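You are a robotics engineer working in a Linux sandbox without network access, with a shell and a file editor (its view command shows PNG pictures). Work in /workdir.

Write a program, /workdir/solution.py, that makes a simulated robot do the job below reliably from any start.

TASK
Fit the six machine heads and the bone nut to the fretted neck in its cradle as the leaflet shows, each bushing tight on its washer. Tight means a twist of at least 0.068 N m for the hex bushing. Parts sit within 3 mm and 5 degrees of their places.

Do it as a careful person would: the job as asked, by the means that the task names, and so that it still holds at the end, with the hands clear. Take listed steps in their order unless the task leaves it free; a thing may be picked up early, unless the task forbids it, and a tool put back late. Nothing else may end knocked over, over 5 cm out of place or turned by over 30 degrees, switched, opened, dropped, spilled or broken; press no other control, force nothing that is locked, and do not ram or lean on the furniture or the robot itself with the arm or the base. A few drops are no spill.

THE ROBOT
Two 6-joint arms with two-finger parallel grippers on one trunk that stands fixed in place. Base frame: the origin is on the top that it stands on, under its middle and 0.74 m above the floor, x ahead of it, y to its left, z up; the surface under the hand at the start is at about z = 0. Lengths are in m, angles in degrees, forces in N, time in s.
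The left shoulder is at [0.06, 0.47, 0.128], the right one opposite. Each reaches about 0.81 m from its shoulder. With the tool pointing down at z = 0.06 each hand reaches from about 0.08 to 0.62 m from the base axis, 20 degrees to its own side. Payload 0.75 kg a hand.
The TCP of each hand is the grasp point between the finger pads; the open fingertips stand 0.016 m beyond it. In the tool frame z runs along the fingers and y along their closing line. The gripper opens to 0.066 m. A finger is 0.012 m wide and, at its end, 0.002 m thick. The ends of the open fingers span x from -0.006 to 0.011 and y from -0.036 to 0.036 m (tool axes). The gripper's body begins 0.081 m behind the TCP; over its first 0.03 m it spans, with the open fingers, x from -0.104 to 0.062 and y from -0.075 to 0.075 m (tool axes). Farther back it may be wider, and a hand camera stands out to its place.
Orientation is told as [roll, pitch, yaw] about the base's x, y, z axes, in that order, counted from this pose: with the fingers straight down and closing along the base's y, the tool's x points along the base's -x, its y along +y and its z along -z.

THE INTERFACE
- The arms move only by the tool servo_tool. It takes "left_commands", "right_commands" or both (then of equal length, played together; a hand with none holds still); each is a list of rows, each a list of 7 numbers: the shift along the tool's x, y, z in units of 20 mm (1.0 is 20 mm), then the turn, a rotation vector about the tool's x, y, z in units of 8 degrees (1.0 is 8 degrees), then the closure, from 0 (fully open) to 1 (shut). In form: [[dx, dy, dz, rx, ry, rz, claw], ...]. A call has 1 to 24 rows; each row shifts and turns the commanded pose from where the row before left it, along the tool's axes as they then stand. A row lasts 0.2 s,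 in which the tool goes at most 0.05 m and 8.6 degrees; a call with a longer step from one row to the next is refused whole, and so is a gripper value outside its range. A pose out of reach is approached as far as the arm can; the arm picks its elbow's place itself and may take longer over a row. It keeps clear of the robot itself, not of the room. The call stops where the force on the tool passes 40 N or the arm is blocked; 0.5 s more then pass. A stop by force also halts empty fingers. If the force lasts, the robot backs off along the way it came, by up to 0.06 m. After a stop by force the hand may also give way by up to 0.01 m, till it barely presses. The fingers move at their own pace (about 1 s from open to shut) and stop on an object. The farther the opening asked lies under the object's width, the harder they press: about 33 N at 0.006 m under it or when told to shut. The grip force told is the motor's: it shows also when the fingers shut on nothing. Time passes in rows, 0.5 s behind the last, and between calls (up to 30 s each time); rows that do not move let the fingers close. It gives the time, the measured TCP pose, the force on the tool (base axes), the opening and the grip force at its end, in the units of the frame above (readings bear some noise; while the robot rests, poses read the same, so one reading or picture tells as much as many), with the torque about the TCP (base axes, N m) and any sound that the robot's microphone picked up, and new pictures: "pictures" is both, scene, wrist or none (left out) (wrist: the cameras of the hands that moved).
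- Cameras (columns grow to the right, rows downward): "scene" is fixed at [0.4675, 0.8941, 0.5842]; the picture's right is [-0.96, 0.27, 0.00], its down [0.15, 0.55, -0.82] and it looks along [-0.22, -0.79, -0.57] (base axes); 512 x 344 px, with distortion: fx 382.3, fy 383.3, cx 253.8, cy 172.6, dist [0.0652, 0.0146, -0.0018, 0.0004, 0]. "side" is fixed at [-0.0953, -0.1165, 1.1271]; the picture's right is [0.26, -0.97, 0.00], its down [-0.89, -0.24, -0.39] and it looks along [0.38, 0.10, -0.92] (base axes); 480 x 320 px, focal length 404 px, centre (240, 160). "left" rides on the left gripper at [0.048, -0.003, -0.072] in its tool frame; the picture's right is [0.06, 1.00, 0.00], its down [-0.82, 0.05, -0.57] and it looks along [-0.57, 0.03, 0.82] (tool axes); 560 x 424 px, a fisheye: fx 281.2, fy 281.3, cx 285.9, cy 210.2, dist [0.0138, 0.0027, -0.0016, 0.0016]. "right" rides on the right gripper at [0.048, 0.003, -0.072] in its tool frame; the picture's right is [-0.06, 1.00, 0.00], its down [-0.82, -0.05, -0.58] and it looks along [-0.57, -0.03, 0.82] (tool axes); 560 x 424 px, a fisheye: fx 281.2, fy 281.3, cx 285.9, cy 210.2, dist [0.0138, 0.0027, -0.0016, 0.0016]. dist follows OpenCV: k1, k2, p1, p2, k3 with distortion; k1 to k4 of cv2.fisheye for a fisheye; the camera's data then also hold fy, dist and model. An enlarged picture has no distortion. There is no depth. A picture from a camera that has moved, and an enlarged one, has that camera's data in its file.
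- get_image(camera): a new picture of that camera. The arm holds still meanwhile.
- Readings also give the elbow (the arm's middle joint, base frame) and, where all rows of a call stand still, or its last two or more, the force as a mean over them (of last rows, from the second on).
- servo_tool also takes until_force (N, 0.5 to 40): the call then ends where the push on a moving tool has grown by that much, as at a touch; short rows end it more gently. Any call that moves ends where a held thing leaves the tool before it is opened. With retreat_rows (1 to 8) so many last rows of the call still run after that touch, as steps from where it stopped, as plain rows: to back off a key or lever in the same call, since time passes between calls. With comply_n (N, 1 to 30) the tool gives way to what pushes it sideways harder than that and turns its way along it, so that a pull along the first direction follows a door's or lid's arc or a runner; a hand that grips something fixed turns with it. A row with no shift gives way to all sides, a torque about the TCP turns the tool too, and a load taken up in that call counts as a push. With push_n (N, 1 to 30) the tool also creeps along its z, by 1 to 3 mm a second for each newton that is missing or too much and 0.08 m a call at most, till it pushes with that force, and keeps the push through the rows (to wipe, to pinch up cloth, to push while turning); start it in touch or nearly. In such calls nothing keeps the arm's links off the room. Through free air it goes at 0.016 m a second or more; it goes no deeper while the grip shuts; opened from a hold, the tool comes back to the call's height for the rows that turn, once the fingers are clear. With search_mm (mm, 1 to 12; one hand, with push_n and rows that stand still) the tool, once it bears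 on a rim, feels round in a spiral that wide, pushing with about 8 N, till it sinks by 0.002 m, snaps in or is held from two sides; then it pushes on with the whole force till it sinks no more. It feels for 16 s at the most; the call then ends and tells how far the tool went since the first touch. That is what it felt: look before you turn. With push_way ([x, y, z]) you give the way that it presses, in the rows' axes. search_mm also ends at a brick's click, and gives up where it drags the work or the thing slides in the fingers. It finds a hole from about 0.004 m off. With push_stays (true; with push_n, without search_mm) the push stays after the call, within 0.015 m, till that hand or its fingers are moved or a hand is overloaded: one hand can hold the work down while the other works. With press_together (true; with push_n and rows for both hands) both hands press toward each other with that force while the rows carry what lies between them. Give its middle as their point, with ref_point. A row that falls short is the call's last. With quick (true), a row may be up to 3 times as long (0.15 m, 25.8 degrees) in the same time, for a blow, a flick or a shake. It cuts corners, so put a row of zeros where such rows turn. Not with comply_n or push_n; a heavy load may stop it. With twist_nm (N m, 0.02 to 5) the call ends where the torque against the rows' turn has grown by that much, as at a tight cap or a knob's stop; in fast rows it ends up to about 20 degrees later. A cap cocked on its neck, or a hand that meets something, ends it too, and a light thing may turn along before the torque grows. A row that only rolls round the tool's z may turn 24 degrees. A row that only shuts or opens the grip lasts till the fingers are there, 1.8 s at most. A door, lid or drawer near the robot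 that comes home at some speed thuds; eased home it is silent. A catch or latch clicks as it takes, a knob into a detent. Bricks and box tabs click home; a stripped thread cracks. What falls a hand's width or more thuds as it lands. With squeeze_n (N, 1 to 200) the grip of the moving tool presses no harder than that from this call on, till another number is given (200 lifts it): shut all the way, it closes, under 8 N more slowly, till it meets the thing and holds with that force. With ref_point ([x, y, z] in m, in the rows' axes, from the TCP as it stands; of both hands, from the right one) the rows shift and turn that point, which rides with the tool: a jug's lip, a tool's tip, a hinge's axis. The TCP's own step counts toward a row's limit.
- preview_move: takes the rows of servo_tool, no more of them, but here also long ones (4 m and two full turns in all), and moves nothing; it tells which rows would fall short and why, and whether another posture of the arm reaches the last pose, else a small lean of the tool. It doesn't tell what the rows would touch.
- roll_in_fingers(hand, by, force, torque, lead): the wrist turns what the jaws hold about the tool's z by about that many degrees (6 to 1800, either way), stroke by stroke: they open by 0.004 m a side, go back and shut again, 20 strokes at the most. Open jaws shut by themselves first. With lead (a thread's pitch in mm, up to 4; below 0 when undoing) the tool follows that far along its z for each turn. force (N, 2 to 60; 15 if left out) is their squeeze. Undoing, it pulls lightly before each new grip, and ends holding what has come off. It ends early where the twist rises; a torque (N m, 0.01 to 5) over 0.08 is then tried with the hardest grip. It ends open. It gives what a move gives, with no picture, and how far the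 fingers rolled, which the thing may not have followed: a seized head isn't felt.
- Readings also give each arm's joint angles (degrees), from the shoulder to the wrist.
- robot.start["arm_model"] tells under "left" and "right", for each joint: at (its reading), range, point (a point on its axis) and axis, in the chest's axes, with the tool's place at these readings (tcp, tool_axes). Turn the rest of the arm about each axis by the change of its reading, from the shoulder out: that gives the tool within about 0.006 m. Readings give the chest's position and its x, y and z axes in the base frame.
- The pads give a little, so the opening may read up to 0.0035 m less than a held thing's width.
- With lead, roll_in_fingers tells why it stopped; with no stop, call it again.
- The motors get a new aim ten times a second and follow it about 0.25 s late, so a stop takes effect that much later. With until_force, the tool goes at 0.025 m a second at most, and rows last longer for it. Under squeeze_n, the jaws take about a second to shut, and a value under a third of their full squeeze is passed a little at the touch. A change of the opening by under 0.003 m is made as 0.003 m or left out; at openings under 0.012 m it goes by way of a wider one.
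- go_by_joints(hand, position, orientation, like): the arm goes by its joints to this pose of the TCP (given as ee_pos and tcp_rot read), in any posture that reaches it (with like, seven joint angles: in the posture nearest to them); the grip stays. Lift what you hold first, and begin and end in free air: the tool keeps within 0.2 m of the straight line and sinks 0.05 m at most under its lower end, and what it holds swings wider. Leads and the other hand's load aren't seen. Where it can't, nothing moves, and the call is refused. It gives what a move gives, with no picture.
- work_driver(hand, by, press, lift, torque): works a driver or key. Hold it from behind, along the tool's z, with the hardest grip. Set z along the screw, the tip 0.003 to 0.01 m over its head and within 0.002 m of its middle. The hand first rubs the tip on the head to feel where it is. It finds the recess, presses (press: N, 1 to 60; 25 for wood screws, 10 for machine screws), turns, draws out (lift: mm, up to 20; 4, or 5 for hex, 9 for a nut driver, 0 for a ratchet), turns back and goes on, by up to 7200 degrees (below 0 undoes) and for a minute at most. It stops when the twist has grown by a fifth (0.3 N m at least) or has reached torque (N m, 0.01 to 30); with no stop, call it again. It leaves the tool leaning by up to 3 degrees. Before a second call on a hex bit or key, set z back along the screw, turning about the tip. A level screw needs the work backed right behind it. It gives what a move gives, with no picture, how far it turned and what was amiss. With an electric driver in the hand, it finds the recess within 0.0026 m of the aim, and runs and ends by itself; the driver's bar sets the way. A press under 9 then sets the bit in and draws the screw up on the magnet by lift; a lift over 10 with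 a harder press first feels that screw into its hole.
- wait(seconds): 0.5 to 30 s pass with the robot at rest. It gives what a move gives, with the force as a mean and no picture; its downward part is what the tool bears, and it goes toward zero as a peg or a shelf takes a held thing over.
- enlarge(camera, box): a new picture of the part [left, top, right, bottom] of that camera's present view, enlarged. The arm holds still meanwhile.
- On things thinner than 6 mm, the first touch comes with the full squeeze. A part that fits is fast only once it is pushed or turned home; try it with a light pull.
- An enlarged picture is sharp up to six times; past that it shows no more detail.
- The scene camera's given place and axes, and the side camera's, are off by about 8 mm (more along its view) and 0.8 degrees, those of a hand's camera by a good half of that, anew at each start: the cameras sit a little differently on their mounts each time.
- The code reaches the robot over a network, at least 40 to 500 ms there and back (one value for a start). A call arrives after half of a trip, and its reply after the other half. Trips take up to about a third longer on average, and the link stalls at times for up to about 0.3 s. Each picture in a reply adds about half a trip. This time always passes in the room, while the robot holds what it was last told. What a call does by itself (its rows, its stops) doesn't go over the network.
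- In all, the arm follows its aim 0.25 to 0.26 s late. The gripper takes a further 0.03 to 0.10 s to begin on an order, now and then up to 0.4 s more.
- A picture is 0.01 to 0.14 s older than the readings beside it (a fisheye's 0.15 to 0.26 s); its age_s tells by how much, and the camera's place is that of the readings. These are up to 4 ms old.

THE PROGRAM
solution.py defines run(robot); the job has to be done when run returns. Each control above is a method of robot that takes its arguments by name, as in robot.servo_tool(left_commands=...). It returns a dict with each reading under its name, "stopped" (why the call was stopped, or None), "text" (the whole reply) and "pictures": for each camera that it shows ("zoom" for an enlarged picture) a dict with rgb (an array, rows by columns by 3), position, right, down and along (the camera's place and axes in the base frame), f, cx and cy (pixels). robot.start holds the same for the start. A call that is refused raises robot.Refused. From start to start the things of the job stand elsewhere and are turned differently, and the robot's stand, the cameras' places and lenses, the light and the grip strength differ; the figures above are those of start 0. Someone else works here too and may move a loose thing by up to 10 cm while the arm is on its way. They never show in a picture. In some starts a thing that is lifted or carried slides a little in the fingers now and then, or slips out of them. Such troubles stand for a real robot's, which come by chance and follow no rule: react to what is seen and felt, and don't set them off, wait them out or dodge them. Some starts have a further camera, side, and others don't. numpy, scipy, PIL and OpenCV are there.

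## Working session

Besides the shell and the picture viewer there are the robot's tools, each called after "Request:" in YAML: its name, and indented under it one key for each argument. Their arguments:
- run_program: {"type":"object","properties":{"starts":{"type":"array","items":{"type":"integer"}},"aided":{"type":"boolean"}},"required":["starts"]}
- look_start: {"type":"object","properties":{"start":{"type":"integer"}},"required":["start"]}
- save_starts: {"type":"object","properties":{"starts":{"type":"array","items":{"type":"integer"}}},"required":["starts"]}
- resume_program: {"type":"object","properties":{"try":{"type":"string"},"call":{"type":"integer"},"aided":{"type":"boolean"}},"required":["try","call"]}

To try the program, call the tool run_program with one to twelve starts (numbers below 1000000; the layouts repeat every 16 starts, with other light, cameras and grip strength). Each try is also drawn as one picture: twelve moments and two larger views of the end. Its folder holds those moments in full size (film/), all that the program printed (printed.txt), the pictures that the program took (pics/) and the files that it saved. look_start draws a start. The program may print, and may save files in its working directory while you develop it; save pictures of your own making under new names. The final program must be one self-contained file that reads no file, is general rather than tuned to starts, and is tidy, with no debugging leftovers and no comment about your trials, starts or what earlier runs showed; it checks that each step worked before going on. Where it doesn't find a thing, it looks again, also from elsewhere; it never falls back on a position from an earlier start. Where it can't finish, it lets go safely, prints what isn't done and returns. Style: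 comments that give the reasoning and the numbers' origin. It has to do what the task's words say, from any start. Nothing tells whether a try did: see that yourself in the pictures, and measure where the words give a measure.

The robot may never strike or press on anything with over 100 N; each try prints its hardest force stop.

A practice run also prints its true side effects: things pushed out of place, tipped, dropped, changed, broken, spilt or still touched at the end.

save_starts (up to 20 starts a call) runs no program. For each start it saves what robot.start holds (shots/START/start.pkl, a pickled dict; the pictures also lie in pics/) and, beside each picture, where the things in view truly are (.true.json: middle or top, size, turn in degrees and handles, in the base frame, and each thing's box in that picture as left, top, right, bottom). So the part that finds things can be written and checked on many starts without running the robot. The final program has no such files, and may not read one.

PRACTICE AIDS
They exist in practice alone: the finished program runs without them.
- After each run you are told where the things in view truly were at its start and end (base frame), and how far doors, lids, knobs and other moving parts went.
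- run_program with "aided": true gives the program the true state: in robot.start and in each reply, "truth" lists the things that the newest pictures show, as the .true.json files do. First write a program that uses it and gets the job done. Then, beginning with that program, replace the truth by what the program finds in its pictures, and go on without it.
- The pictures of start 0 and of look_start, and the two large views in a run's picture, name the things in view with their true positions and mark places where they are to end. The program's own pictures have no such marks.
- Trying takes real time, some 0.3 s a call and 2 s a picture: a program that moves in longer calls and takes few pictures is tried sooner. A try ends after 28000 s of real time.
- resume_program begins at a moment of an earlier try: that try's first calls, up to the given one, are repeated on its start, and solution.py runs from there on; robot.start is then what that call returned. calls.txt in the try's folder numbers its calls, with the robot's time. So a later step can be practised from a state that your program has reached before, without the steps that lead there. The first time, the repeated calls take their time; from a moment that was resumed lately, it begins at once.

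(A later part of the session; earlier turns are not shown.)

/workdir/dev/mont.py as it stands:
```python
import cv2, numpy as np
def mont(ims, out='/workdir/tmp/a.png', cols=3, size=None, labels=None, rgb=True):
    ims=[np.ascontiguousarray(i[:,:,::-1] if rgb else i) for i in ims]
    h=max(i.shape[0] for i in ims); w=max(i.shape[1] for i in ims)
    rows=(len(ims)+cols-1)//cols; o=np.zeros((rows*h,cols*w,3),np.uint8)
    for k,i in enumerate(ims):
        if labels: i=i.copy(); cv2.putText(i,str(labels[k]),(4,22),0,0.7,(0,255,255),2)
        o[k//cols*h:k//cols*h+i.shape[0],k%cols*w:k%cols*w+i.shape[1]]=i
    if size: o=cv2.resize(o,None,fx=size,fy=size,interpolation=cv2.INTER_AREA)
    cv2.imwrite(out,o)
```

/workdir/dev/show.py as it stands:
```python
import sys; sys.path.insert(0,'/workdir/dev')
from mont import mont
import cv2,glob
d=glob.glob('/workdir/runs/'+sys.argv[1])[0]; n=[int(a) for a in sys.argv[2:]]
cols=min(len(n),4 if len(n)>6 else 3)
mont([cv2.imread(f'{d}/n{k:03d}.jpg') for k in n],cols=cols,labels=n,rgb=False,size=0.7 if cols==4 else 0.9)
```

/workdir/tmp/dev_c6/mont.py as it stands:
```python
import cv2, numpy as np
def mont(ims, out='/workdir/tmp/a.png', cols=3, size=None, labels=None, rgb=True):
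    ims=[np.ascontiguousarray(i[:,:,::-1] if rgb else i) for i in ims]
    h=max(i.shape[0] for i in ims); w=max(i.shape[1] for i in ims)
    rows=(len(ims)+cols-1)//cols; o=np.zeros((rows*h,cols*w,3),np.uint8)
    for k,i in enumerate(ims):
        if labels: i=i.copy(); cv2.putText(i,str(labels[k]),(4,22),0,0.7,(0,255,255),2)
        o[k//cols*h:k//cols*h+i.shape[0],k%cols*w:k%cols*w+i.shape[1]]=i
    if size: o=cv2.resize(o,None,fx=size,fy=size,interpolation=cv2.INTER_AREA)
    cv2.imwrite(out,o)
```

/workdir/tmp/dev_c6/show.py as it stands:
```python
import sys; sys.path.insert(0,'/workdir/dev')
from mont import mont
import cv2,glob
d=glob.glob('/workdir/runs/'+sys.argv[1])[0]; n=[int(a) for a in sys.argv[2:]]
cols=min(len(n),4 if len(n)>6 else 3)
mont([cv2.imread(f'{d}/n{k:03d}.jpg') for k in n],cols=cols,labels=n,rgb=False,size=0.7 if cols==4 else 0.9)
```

Request:
run_program:
  starts: [101,97,106,111]

```text
start 101: the program ran to its end; ended at 415 s after 248 calls; force stops 0; side effects: none; picture: runs/033_start101/film.png
truly, at the start (base frame, m): fretted maple neck middle [0.42, -0.253, 0.014], turned -92.0 degrees; slotted bone nut middle [0.476, 0.12, 0.005], turned -28.0 degrees; machine head middle [0.279, 0.281, 0.02], turned 42.0 degrees; dished washer middle [0.48, 0.372, 0.018], turned -88.0 degrees; machine head middle [0.354, 0.195, 0.02], turned 43.0 degrees; dished washer middle [0.481, 0.338, 0.018], turned -88.0 degrees; machine head middle [0.125, 0.24, 0.02], turned 95.0 degrees; dished washer middle [0.482, 0.304, 0.018], turned -88.0 degrees; machine head middle [0.3, 0.199, 0.02], turned 7.0 degrees; machine head middle [0.226, 0.2, 0.02], turned 113.0 degrees; machine head middle [0.372, 0.304, 0.02],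 turned -99.0 degrees; hex bushing middle [0.517, 0.089, 0.005], turned 54.0 degrees; hex bushing middle [0.441, 0.287, 0.005], turned 67.0 degrees; hex bushing middle [0.507, 0.494, 0.005], turned 103.0 degrees; hex bushing middle [0.643, 0.203, 0.005], turned -46.0 degrees; hex bushing middle [0.707, 0.186, 0.005], turned 25.0 degrees
truly, at the end (base frame, m): fretted maple neck middle [0.42, -0.253, 0.014], turned -92.0 degrees; slotted bone nut middle [0.476, 0.12, 0.005], turned -28.0 degrees; machine head middle [0.279, 0.281, 0.02], turned 42.0 degrees; dished washer middle [0.48, 0.372, 0.018], turned -88.0 degrees; machine head middle [0.354, 0.195, 0.02], turned 43.0 degrees; dished washer middle [0.481, 0.338, 0.018], turned -88.0 degrees; machine head middle [0.125, 0.24, 0.02], turned 95.0 degrees; dished washer middle [0.482, 0.304, 0.018], turned -88.0 degrees; machine head middle [0.3, 0.199, 0.02], turned 7.0 degrees; dished washer middle [0.483, 0.27, 0.018], turned -88.0 degrees; machine head middle [0.226, 0.2, 0.02], turned 113.0 degrees; machine head middle [0.372, 0.304, 0.02], turned -99.0 degrees; hex bushing middle [0.517, 0.089, 0.005], turned 54.0 degrees; hex bushing middle [0.441, 0.287, 0.005], turned 67.0 degrees; hex bushing middle [0.507, 0.494, 0.005], turned 103.0 degrees; hex bushing middle [0.643, 0.203, 0.005], turned -46.0 degrees

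start 97: the program ran to its end; ended at 519 s after 318 calls; force stops 0; side effects: none; picture: runs/033_start97/film.png
truly, at the start (base frame, m): fretted maple neck middle [0.403, -0.222, 0.014], turned -90.0 degrees; slotted bone nut middle [0.125, 0.094, 0.005], turned -167.0 degrees; machine head middle [0.142, 0.223, 0.02], turned 67.0 degrees; dished washer middle [0.457, 0.355, 0.018], turned -90.0 degrees; machine head middle [0.489, 0.092, 0.02], turned 51.0 degrees; dished washer middle [0.457, 0.321, 0.018], turned -90.0 degrees; machine head middle [0.363, 0.271, 0.02], turned 170.0 degrees; dished washer middle [0.457, 0.287, 0.018], turned -90.0 degrees; machine head middle [0.588, 0.198, 0.02], turned 140.0 degrees; dished washer middle [0.457, 0.253, 0.018], turned -90.0 degrees; machine head middle [0.222, 0.335, 0.02], turned -15.0 degrees; dished washer middle [0.457, 0.219, 0.018], turned -90.0 degrees; machine head middle [0.59, 0.334, 0.02], turned -104.0 degrees; dished washer middle [0.457, 0.185, 0.018], turned -90.0 degrees; hex bushing middle [0.369, 0.421, 0.005], turned -93.0 degrees; hex bushing middle [0.338, 0.36, 0.005], turned 23.0 degrees
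truly, at the end (base frame, m): fretted maple neck middle [0.403, -0.222, 0.014], turned -90.0 degrees; slotted bone nut middle [0.125, 0.094, 0.005], turned -167.0 degrees; machine head middle [0.142, 0.223, 0.02], turned 67.0 degrees; dished washer middle [0.455, 0.356, 0.018], turned -91.0 degrees; machine head middle [0.489, 0.092, 0.02], turned 51.0 degrees; dished washer middle [0.455, 0.322, 0.018], turned -91.0 degrees; machine head middle [0.363, 0.271, 0.02], turned 170.0 degrees; machine head middle [0.588, 0.198, 0.02], turned 140.0 degrees; machine head middle [0.222, 0.335, 0.02], turned -15.0 degrees; dished washer middle [0.291, 0.348, 0.001], turned 9.0 degrees; machine head middle [0.59, 0.334, 0.02], turned -104.0 degrees; dished washer middle [0.265, 0.234, 0.001], turned 49.0 degrees; hex bushing middle [0.369, 0.421, 0.005], turned -93.0 degrees; hex bushing middle [0.338, 0.36, 0.005], turned 23.0 degrees; hex bushing middle [0.478, 0.045, 0.005], turned 35.0 degrees; hex bushing middle [0.321, 0.431, 0.005], turned 29.0 degrees

start 106: the program ran to its end; ended at 609 s after 302 calls; force stops 0; side effects: none; picture: runs/033_start106/film.png
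truly, at the start (base frame, m): fretted maple neck middle [0.413, -0.172, 0.014], turned -90.0 degrees; slotted bone nut middle [0.481, 0.099, 0.005], turned 9.0 degrees; machine head middle [0.382, 0.274, 0.02], turned -161.0 degrees; dished washer middle [0.453, 0.392, 0.018], turned -96.0 degrees; machine head middle [0.385, 0.387, 0.02], turned -175.0 degrees; dished washer middle [0.45, 0.358, 0.018], turned -96.0 degrees; machine head middle [0.289, 0.353, 0.02], turned 115.0 degrees; dished washer middle [0.446, 0.325, 0.018], turned -96.0 degrees; machine head middle [0.314, 0.414, 0.02], turned 88.0 degrees; dished washer middle [0.443, 0.291, 0.018], turned -96.0 degrees; machine head middle [0.59, 0.473, 0.02], turned -166.0 degrees; dished washer middle [0.439, 0.257, 0.018], turned -96.0 degrees; machine head middle [0.673, 0.245, 0.02], turned 29.0 degrees; dished washer middle [0.436, 0.223, 0.018], turned -96.0 degrees; hex bushing middle [0.482, 0.473, 0.005], turned -19.0 degrees; hex bushing middle [0.342, 0.327, 0.005], turned 151.0 degrees
truly, at the end (base frame, m): fretted maple neck middle [0.413, -0.172, 0.014], turned -90.0 degrees; slotted bone nut middle [0.481, 0.099, 0.005], turned 9.0 degrees; machine head middle [0.382, 0.274, 0.02], turned -161.0 degrees; dished washer middle [0.452, 0.392, 0.018], turned -96.0 degrees; machine head middle [0.385, 0.387, 0.02], turned -175.0 degrees; dished washer middle [0.449, 0.359, 0.018], turned -96.0 degrees; machine head middle [0.289, 0.353, 0.02], turned 115.0 degrees; dished washer middle [0.172, -0.08, 0.001], turned -168.0 degrees; machine head middle [0.314, 0.414, 0.02], turned 88.0 degrees; dished washer middle [0.184, 0.178, 0.001], turned 48.0 degrees; machine head middle [0.59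, 0.473, 0.02], turned -166.0 degrees; dished washer middle [0.155, 0.254, 0.001], turned 108.0 degrees; machine head middle [0.673, 0.245, 0.02], turned 29.0 degrees; dished washer middle [0.253, 0.26, 0.001], turned -114.0 degrees; hex bushing middle [0.482, 0.473, 0.005], turned -19.0 degrees; hex bushing middle [0.342, 0.327, 0.005], turned 151.0 degrees

start 111: the program ran to its end; ended at 489 s after 248 calls; force stops 0; side effects: none; picture: runs/033_start111/film.png
truly, at the start (base frame, m): fretted maple neck middle [0.358, -0.188, 0.014], turned -90.0 degrees; slotted bone nut middle [0.588, 0.231, 0.005], turned 21.0 degrees; machine head middle [0.298, 0.408, 0.02], turned 32.0 degrees; dished washer middle [0.407, 0.405, 0.018], turned -90.0 degrees; machine head middle [0.199, 0.242, 0.02], turned 156.0 degrees; dished washer middle [0.407, 0.371, 0.018], turned -90.0 degrees; machine head middle [0.342, 0.47, 0.02], turned 86.0 degrees; dished washer middle [0.407, 0.337, 0.018], turned -90.0 degrees; machine head middle [0.298, 0.331, 0.02], turned 160.0 degrees; dished washer middle [0.407, 0.303, 0.018], turned -90.0 degrees; machine head middle [0.581, 0.292, 0.02], turned 132.0 degrees; dished washer middle [0.407, 0.269, 0.018], turned -90.0 degrees; machine head middle [0.136, 0.356, 0.02], turned -127.0 degrees; hex bushing middle [0.602, 0.372, 0.005], turned -13.0 degrees; hex bushing middle [0.152, 0.122, 0.005], turned 141.0 degrees; hex bushing middle [0.633, 0.364, 0.005], turned 175.0 degrees
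truly, at the end (base frame, m): fretted maple neck middle [0.358, -0.188, 0.014], turned -90.0 degrees; slotted bone nut middle [0.588, 0.231, 0.005], turned 21.0 degrees; machine head middle [0.298, 0.408, 0.02], turned 32.0 degrees; dished washer middle [0.405, 0.406, 0.018], turned -90.0 degrees; machine head middle [0.199, 0.242, 0.02], turned 156.0 degrees; dished washer middle [0.23, 0.375, 0.001], turned -48.0 degrees; machine head middle [0.342, 0.47, 0.02], turned 86.0 degrees; dished washer middle [0.147, 0.36, 0.001], turned 117.0 degrees; machine head middle [0.298, 0.331, 0.02], turned 160.0 degrees; dished washer middle [0.092, 0.24, 0.001], turned -168.0 degrees; machine head middle [0.581, 0.292, 0.02], turned 132.0 degrees; dished washer middle [0.307, 0.252, 0.001], turned -172.0 degrees; machine head middle [0.136, 0.356, 0.02], turned -127.0 degrees; hex bushing middle [0.602, 0.372, 0.005], turned -13.0 degrees; hex bushing middle [0.152, 0.122, 0.005], turned 141.0 degrees; hex bushing middle [0.633, 0.364, 0.005], turned 175.0 degrees
```

```bash
cd /workdir; for s in 101 97 106 111; do echo == $s; grep "FLIP\|MISHAP\|gripped\|GRIP\|STOPPED\|fingers\|in hand\|spot steel" runs/033_start$s/log.txt | awk '!/spot steel/ || $(NF-8)>0.6 || 1' | grep -v "washer 0\.[0-5]" | cut -c1-150; done
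```

```text
== 101
[2 1] fingers 0.97 [-9.57  4.42  7.14]
[4 2] fingers 0.97 [ 5.55  6.13 -6.24]
[79 161] GRIP 1.00
[87 176] gripped 13.60 20.90
[89 178] in hand True [ 0.05  0.38 -0.79] [-0.39  0.28  0.96]
[92 186] in hand True [ 0.08  0.31 -0.9 ] [-0.45  1.24  1.33]
[104 200] spot steel [154.78 130.57   6.  ] washer 1.00 83 [156.4  125.99   1.5 ] -1.00 #57
[104 200] FLIP 68 from 1.00 tilt 111.23 edge 23.31 -> -1.00 moved 12.51
[104 200] GRIP 0.43
[114 216] gripped 12.80 21.00
[116 217] in hand True [-1.25  0.62  0.17] [-0.93 -1.58  0.71]
[117 221] STOPPED servo_tool stopped in row 14 (left hand): the held thing left the tool; the commanded pose is now the measured one
[117 221] MISHAP the washer slipped from the fingers
[175 309] GRIP 0.00
[184 324] gripped 13.50 21.30
[186 326] in hand True [ 0.25 -0.39 -0.5 ] [0.18 1.64 0.76]
[189 335] in hand True [ 0.25 -0.45 -0.65] [-0.03  2.42  0.74]
[200 348] spot steel [147.07 154.04   6.  ] washer 0.83 173 [150.05 151.91  -0.21] 1.00 #107
[204 354] spot steel [151.71 154.91   6.  ] washer 0.89 165 [149.86 151.88  -0.36] 1.00 #110
[207 360] spot steel [149.15 149.7    6.  ] washer 0.89 124 [150.06 151.52  -0.76] 1.00 #112
[210 364] spot steel [149.81 152.7    6.  ] washer 0.88 120 [149.88 151.76   1.41] 1.00 #114
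[215 369] spot steel [148.53 154.93   6.  ] washer 0.84 125 [149.56 152.08   0.91] 1.00 #118
[222 380] spot steel [150.75 154.15   6.  ] washer 0.91 74 [150.92 151.57   0.64] 1.00 #123
[248 414] FLIP lost 68
== 97
[2 1] fingers 0.96 [ 1.03  1.48 -3.78]
[4 2] fingers 0.98 [-0.52  0.44 -1.75]
[73 139] GRIP 0.00
[81 155] gripped 13.60 33.50
[83 157] in hand True [-0.03 -0.61 -0.05] [0.27 0.98 0.44]
[86 165] in hand True [-0.02 -0.61 -0.13] [ 0.92  1.13 -0.54]
[96 178] spot steel [254.04 236.59   6.  ] washer 0.87 163 [256.69 233.76   1.68] 1.00 #51
[96 178] FLIP 68 from 1.00 tilt 111.22 edge 24.58 -> 1.00 moved 33.85
[96 178] GRIP 0.00
[103 192] gripped 13.60 33.40
[105 193] in hand True [-0.02 -0.45 -0.17] [0.61 1.21 0.54]
[108 203] in hand True [-0.02 -0.44 -0.26] [ 1.18  1.3  -0.43]
[126 228] spot steel [223.68 188.51   6.  ] washer 1.00 84 [221.88 185.42   0.95] -1.00 #62
[126 228] FLIP 68 from 1.00 tilt 111.27 edge 24.16 -> -1.00 moved 12.27
[126 228] GRIP 0.00
[137 245] gripped 12.60 33.10
[139 246] in hand True [ 0.86 -2.84  0.37] [  7.55 -26.57   3.68]
[142 257] in hand True [ 0.92 -2.92  0.57] [  7.15 -28.23   4.09]
[156 276] spot steel [254.28 232.8    6.  ] washer 0.87 171 [256.78 233.51   0.57] 1.00 #69
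[159 282] spot steel [284.3  349.94   6.  ] washer 0.87 176 [284.25 348.27   1.97] 1.00 #71
[159 282] FLIP 72 from -1.00 tilt 94.09 edge 31.14 -> 1.00 moved 41.68
[159 282] GRIP 0.00
[168 298] gripped 12.90 32.40
[170 300] in hand True [ 0.08 -0.45 -1.06] [-0.52  2.42  0.01]
[173 310] in hand True [ 0.05 -0.44 -1.17] [-1.13  2.52  0.32]
[189 334] spot steel [227.08 190.89   6.  ] washer 1.00 84 [225.3  187.58   0.62] -1.00 #81
[189 334] FLIP 68 from 1.00 tilt 113.23 edge 23.30 -> -1.00 moved 15.21
[189 334] GRIP 0.00
[198 349] gripped 12.40 32.80
[199 350] MISHAP the washer slipped from the fingers
[200 351] STOPPED servo_tool stopped in row 1 (left hand): the held thing left the tool; the commanded pose is now the measured one
[205 355] spot steel [222.53 192.49   6.  ] washer 1.00 81 [225.52 189.52   1.  ] -1.00 #86
[205 355] GRIP 0.00
[215 372] gripped 12.90 33.00
[217 374] in hand True [ 0.15 -0.56 -0.46] [1.03 0.53 0.64]
[220 384] in hand True [ 0.14 -0.55 -0.63] [1.1  0.91 0.43]
[231 396] spot steel [183.07 147.78   6.  ] washer 1.00 81 [185.16 144.23   1.01] -1.00 #92
[231 396] FLIP 68 from 1.00 tilt 111.37 edge 24.16 -> -1.00 moved 13.43
[231 396] GRIP 0.01
[241 411] gripped 12.40 33.30
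[243 413] in hand True [0.47 0.58 1.05] [ 2.7  -0.12  2.03]
[246 420] in hand True [0.41 0.42 1.27] [2.91 1.4  2.16]
[262 444] spot steel [225.83 191.12   6.  ] washer 1.00 92 [224.38 189.71   0.69] -1.00 #101
[263 444] spot steel [257.23 233.33   6.  ] washer 0.87 144 [256.85 232.9    0.74] 1.00 #102
[267 450] spot steel [224.85 189.52   6.  ] washer 1.00 69 [224.99 189.     0.73] -1.00 #105
[269 450] spot steel [256.06 232.04   6.  ] washer 0.89 119 [257.18 232.09   0.26] 1.00 #107
[272 455] spot steel [222.5  187.42   6.  ] washer 1.00 58 [224.72 189.63   0.69] -1.00 #109
[275 460] spot steel [223.83 192.52   6.  ] washer 1.00 67 [225.2  189.53   1.06] -1.00 #111
[276 460] spot steel [255.29 234.93   6.  ] washer 0.89 136 [257.11 233.1    0.86] 1.00 #112
[279 467] spot steel [257.64 232.73   6.  ] washer 0.88 129 [257.68 233.2    1.28] 1.00 #114
[280 467] spot steel [284.05 344.45   6.  ] washer 0.88 135 [284.36 346.39   1.8 ] 1.00 #115
[286 473] spot steel [256.03 234.58   6.  ] washer 0.88 134 [257.89 233.75   0.67] 1.00 #120
[290 479] spot steel [284.88 341.99   6.  ] washer 0.91 50 [283.95 346.23   0.2 ] 1.00 #123
[297 492] spot steel [285.39 349.38   6.  ] washer 0.86 119 [284.64 348.61   2.61] 1.00 #127
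[298 492] spot steel [258.91 236.88   6.  ] washer 0.93 69 [257.96 234.52   1.22] 1.00 #128
[310 508] spot steel [283.74 351.32   6.  ] washer 0.91 87 [284.51 350.27   1.29] 1.00 #137
[318 518] FLIP lost 56
== 106
[2 1] fingers 0.98 [ 2.35  1.08 -6.43]
[4 4] fingers 0.98 [0.68 4.38 1.76]
[73 168] GRIP 0.01
[81 189] gripped 13.30 22.10
[83 190] in hand True [ 0.02  0.21 -0.99] [ 0.39  0.68 -0.35]
[86 200] in hand True [ 0.02  0.18 -1.15] [ 0.91  1.14 -0.92]
[95 216] spot steel [234.38 250.27   6.  ] washer 0.99 81 [237.57 247.25   0.93] -1.00 #50
[95 216] FLIP 68 from 1.00 tilt 110.95 edge 23.14 -> -1.00 moved 17.63
[95 216] GRIP 0.01
[104 234] gripped 12.90 22.20
[106 236] in hand True [ 1.81 -0.81  0.32] [-0.87 -2.22  1.06]
[108 242] in hand True [ 1.61 -0.72  1.51] [-1.06  1.23  1.51]
[117 256] spot steel [244.87 262.69   6.  ] washer 0.92 164 [247.14 261.03   1.7 ] 1.00 #55
[117 256] FLIP 56 from -1.00 tilt 80.74 edge 3.78 -> 1.00 moved 6.85
[117 256] GRIP 0.01
[124 273] gripped 13.80 22.20
[126 275] in hand True [ 0.09 -0.11 -0.53] [0.44 1.13 0.17]
[129 286] in hand True [ 0.08  0.07 -0.53] [ 1.07  0.84 -0.77]
[140 302] spot steel [190.36 227.86   6.  ] washer 1.00 82 [193.3  224.53   0.79] -1.00 #61
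[140 302] FLIP 68 from 1.00 tilt 111.14 edge 24.13 -> -1.00 moved 16.93
[140 302] GRIP 0.01
[142 309] MISHAP a washer is no longer where it was
[146 315] spot steel [148.54 254.83   6.  ] washer 0.99 88 [149.83 252.41   0.73] -1.00 #64
[146 315] GRIP 0.01
[155 334] gripped 13.30 21.90
[157 336] in hand True [-0.16  0.38 -1.4 ] [-0.61  1.4   0.03]
[160 344] in hand True [-0.15  0.35 -1.56] [-0.52  1.69  0.08]
[170 362] spot steel [148.3  254.38   6.  ] washer 0.99 89 [149.89 252.78   0.27] -1.00 #69
[171 362] spot steel [145.36 166.35   6.  ] washer 0.99 82 [146.93 162.39   1.07] -1.00 #70
[171 362] FLIP 68 from 1.00 tilt 111.88 edge 23.50 -> -1.00 moved 11.45
[171 362] GRIP 0.00
[180 382] gripped 12.70 22.00
[182 384] in hand True [ 0.11 -0.08  0.46] [-0.26 -4.64  0.32]
[185 393] in hand True [0.17 0.08 1.61] [0.17 0.71 0.85]
[197 411] spot steel [148.27 254.07   6.  ] washer 0.99 89 [149.74 252.35   0.19] -1.00 #76
[198 411] spot steel [168.98 174.     6.  ] washer 0.99 82 [171.15 170.18   1.24] -1.00 #77
[198 411] FLIP 72 from -1.00 tilt 65.48 edge 35.18 -> -1.00 moved 10.14
[198 411] GRIP 0.01
[209 434] gripped 12.70 22.10
[211 436] in hand True [-0.64 -1.18 -0.29] [-1.12 -3.82  0.76]
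[214 445] in hand True [-0.36 -0.84  0.82] [-0.19 -1.43  1.03]
[226 463] spot steel [148.53 254.51   6.  ] washer 0.99 89 [150.01 252.8    0.42] -1.00 #83
[227 463] spot steel [177.73 180.7    6.  ] washer 1.00 82 [179.99 177.13   1.05] -1.00 #84
[227 463] FLIP 64 from -1.00 tilt 75.36 edge 19.45 -> -1.00 moved 18.27
[227 463] GRIP 0.44
[235 484] gripped 13.30 21.80
[237 486] in hand True [-0.05  0.23 -1.43] [ 0.62  1.52 -0.78]
[240 496] in hand True [-0.05  0.24 -1.53] [ 0.96  1.6  -1.07]
[249 512] spot steel [177.94 175.23   6.  ] washer 1.00 56 [179.31 177.27   0.7 ] -1.00 #89
[250 512] spot steel [148.71 249.27   6.  ] washer 1.00 36 [149.34 252.37   0.71] -1.00 #90
[254 519] spot steel [179.83 178.12   6.  ] washer 1.00 68 [179.18 177.19   0.92] -1.00 #93
[255 519] spot steel [150.97 252.14   6.  ] washer 1.00 46 [149.43 252.54   0.54] -1.00 #94
[256 519] spot steel [246.5  259.12   6.  ] washer 0.92 114 [247.09 259.35  -0.08] 1.00 #95
[266 539] spot steel [149.28 254.5    6.  ] washer 1.00 72 [149.37 252.81   0.7 ] -1.00 #103
[267 539] spot steel [178.55 180.32   6.  ] washer 1.00 68 [179.17 177.22   1.07] -1.00 #104
[268 539] spot steel [245.1  261.45   6.  ] washer 0.95 138 [246.76 259.93   1.08] 1.00 #105
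[273 554] spot steel [248.25 258.88   6.  ] washer 0.93 124 [248.13 260.09   0.68] 1.00 #108
[276 560] spot steel [150.95 253.76   6.  ] washer 1.00 57 [150.83 252.44   0.54] -1.00 #110
[277 560] spot steel [180.35 179.64   6.  ] washer 1.00 53 [180.86 176.94   0.88] -1.00 #111
[278 560] spot steel [246.59 260.56   6.  ] washer 0.92 138 [248.36 260.07   1.16] 1.00 #112
[285 576] spot steel [249.2  263.36   6.  ] washer 0.96 85 [248.07 261.36   0.95] 1.00 #117
[302 606] FLIP lost 68
== 111
[2 1] fingers 0.98 [ 5.37 -0.36 -6.  ]
[4 3] fingers 0.91 [ 0.1  -3.48 -7.8 ]
[73 154] GRIP 0.00
[83 178] gripped 13.60 32.70
[85 180] in hand True [ 0.1  -0.12  0.23] [ 0.32  0.8  -1.64]
[88 188] in hand True [ 0.11 -0.14  0.03] [ 0.65  1.21 -1.89]
[98 203] spot steel [103.22 192.02   6.  ] washer 1.00 81 [104.46 188.     1.29] -1.00 #52
[98 203] FLIP 68 from 1.00 tilt 111.32 edge 24.94 -> -1.00 moved 14.91
[98 203] GRIP 0.00
[107 220] gripped 0.00 24.10
[109 222] MISHAP the fingers missed the washer
[110 224] GRIP 0.21
[118 236] gripped 12.80 32.90
[120 238] in hand True [ 0.18  0.15 -0.83] [ 0.65  0.61 -0.76]
[123 246] in hand True [ 0.17  0.16 -1.06] [ 1.33  1.14 -1.65]
[137 272] spot steel [325.5  263.26   6.  ] washer 1.00 83 [324.9  259.69   0.82] -1.00 #60
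[137 272] FLIP 68 from 1.00 tilt 110.87 edge 23.31 -> -1.00 moved 11.63
[137 272] GRIP 0.02
[148 292] gripped 0.00 25.90
[150 295] MISHAP the fingers missed the washer
[151 297] GRIP 0.01
[160 310] gripped 13.30 32.90
[162 312] in hand True [-0.38 -0.48 -0.83] [-0.37  0.64  0.72]
[165 320] in hand True [-0.42 -0.5  -0.99] [-0.85  1.14  1.14]
[174 333] spot steel [ 91.73 240.33   6.  ] washer 0.87 170 [ 94.02 239.8    1.27] 1.00 #66
[174 333] FLIP 68 from 1.00 tilt 110.97 edge 23.89 -> 1.00 moved 37.98
[174 333] GRIP 0.01
[182 349] gripped 13.30 32.60
[184 351] in hand True [-0.24 -0.6   0.12] [0.98 1.53 0.42]
[186 360] STOPPED servo_tool stopped in row 11 (left hand): the held thing left the tool; the commanded pose is now the measured one
[186 360] MISHAP the washer slipped from the fingers
[196 382] spot steel [101.16 190.54   6.  ] washer 1.00 39 [100.02 188.06   0.98] -1.00 #73
[197 382] spot steel [306.57 254.22   6.  ] washer 1.00 67 [310.01 252.62   0.83] -1.00 #74
[197 382] GRIP 0.00
[204 396] gripped 13.60 32.80
[206 398] in hand True [ 0.08 -0.08 -0.08] [0.9  0.94 0.2 ]
[209 408] in hand True [ 0.09 -0.01 -0.18] [ 1.08  1.38 -0.09]
[222 435] spot steel [242.29 378.63   6.  ] washer 1.00 83 [242.5  375.08   0.84] -1.00 #80
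[222 435] FLIP 68 from 1.00 tilt 111.33 edge 23.69 -> -1.00 moved 14.00
[222 435] GRIP 0.29
[231 452] gripped 12.50 32.80
[233 453] in hand True [-0.91 -0.31  2.25] [4.45 0.29 2.67]
[236 463] in hand True [-1.05 -0.31  2.25] [ 5.64 -1.05  2.59]
[248 487] spot steel [232.67 379.94   6.  ] washer 0.88 166 [232.94 376.9    0.74] 1.00 #86
[248 487] FLIP 72 from -1.00 tilt 67.35 edge 32.76 -> 1.00 moved 9.54
```

```bash
cd /workdir && sed -n '/slipped/,+12p' runs/033_start101/log.txt | cut -c1-140 | head -16; ls runs/033_start101/film | head -20 | tr '\n' ' '
```

```text
[117 221] MISHAP the washer slipped from the fingers
[118 221] LOST washer [326.41 230.41  94.2 ] #60
[120 225] lookout #61
[122 229] lookout #62
[124 236] lookout #63
[126 242] lookout #64
[127 242] spot steel [189.89 499.27   6.  ] washer 0.12 31 [186.44 506.44   1.46] -1.00 #65
[129 248] lookout #66
[130 248] spot steel [452.07 294.72   6.  ] washer 0.28 28 [455.73 296.46   1.35] -1.00 #67
[132 253] lookout #68
[133 253] spot steel [ 378.14 -169.24    6.  ] washer 0.08 25 [ 374.98 -172.4     1.17] -1.00 #69
[134 253] spot steel [377.77 -98.34   6.  ] washer 0.08 37 [375.68 -99.16   1.32] -1.00 #70
[135 253] spot steel [375.63 -31.03   6.  ] washer 0.02 51 [376.16 -35.72   1.52] -1.00 #71
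00_0s.png 01_18s.png 02_52s.png 03_76s.png 04_99s.png 05_136s.png 06_162s.png 07_205s.png 08_242s.png 09_284s.png 10_353s.png 11_415s.png 
```

View /workdir/runs/033_start101/film.png

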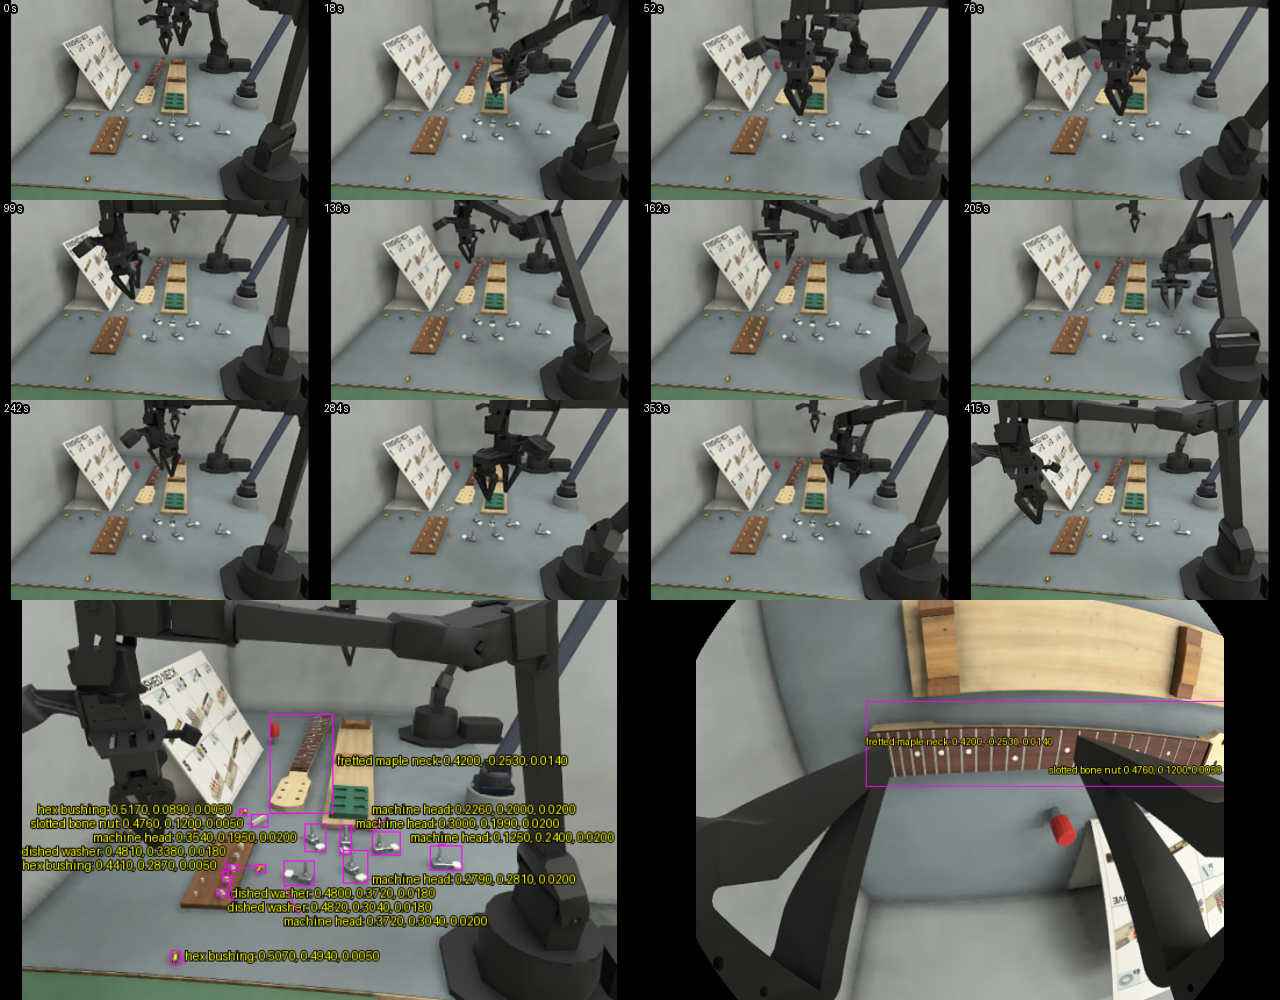

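```bash
cd /workdir && python3 dev/show.py 033_start101 60 61 62 63 64 66
```

```text
(no output)
```

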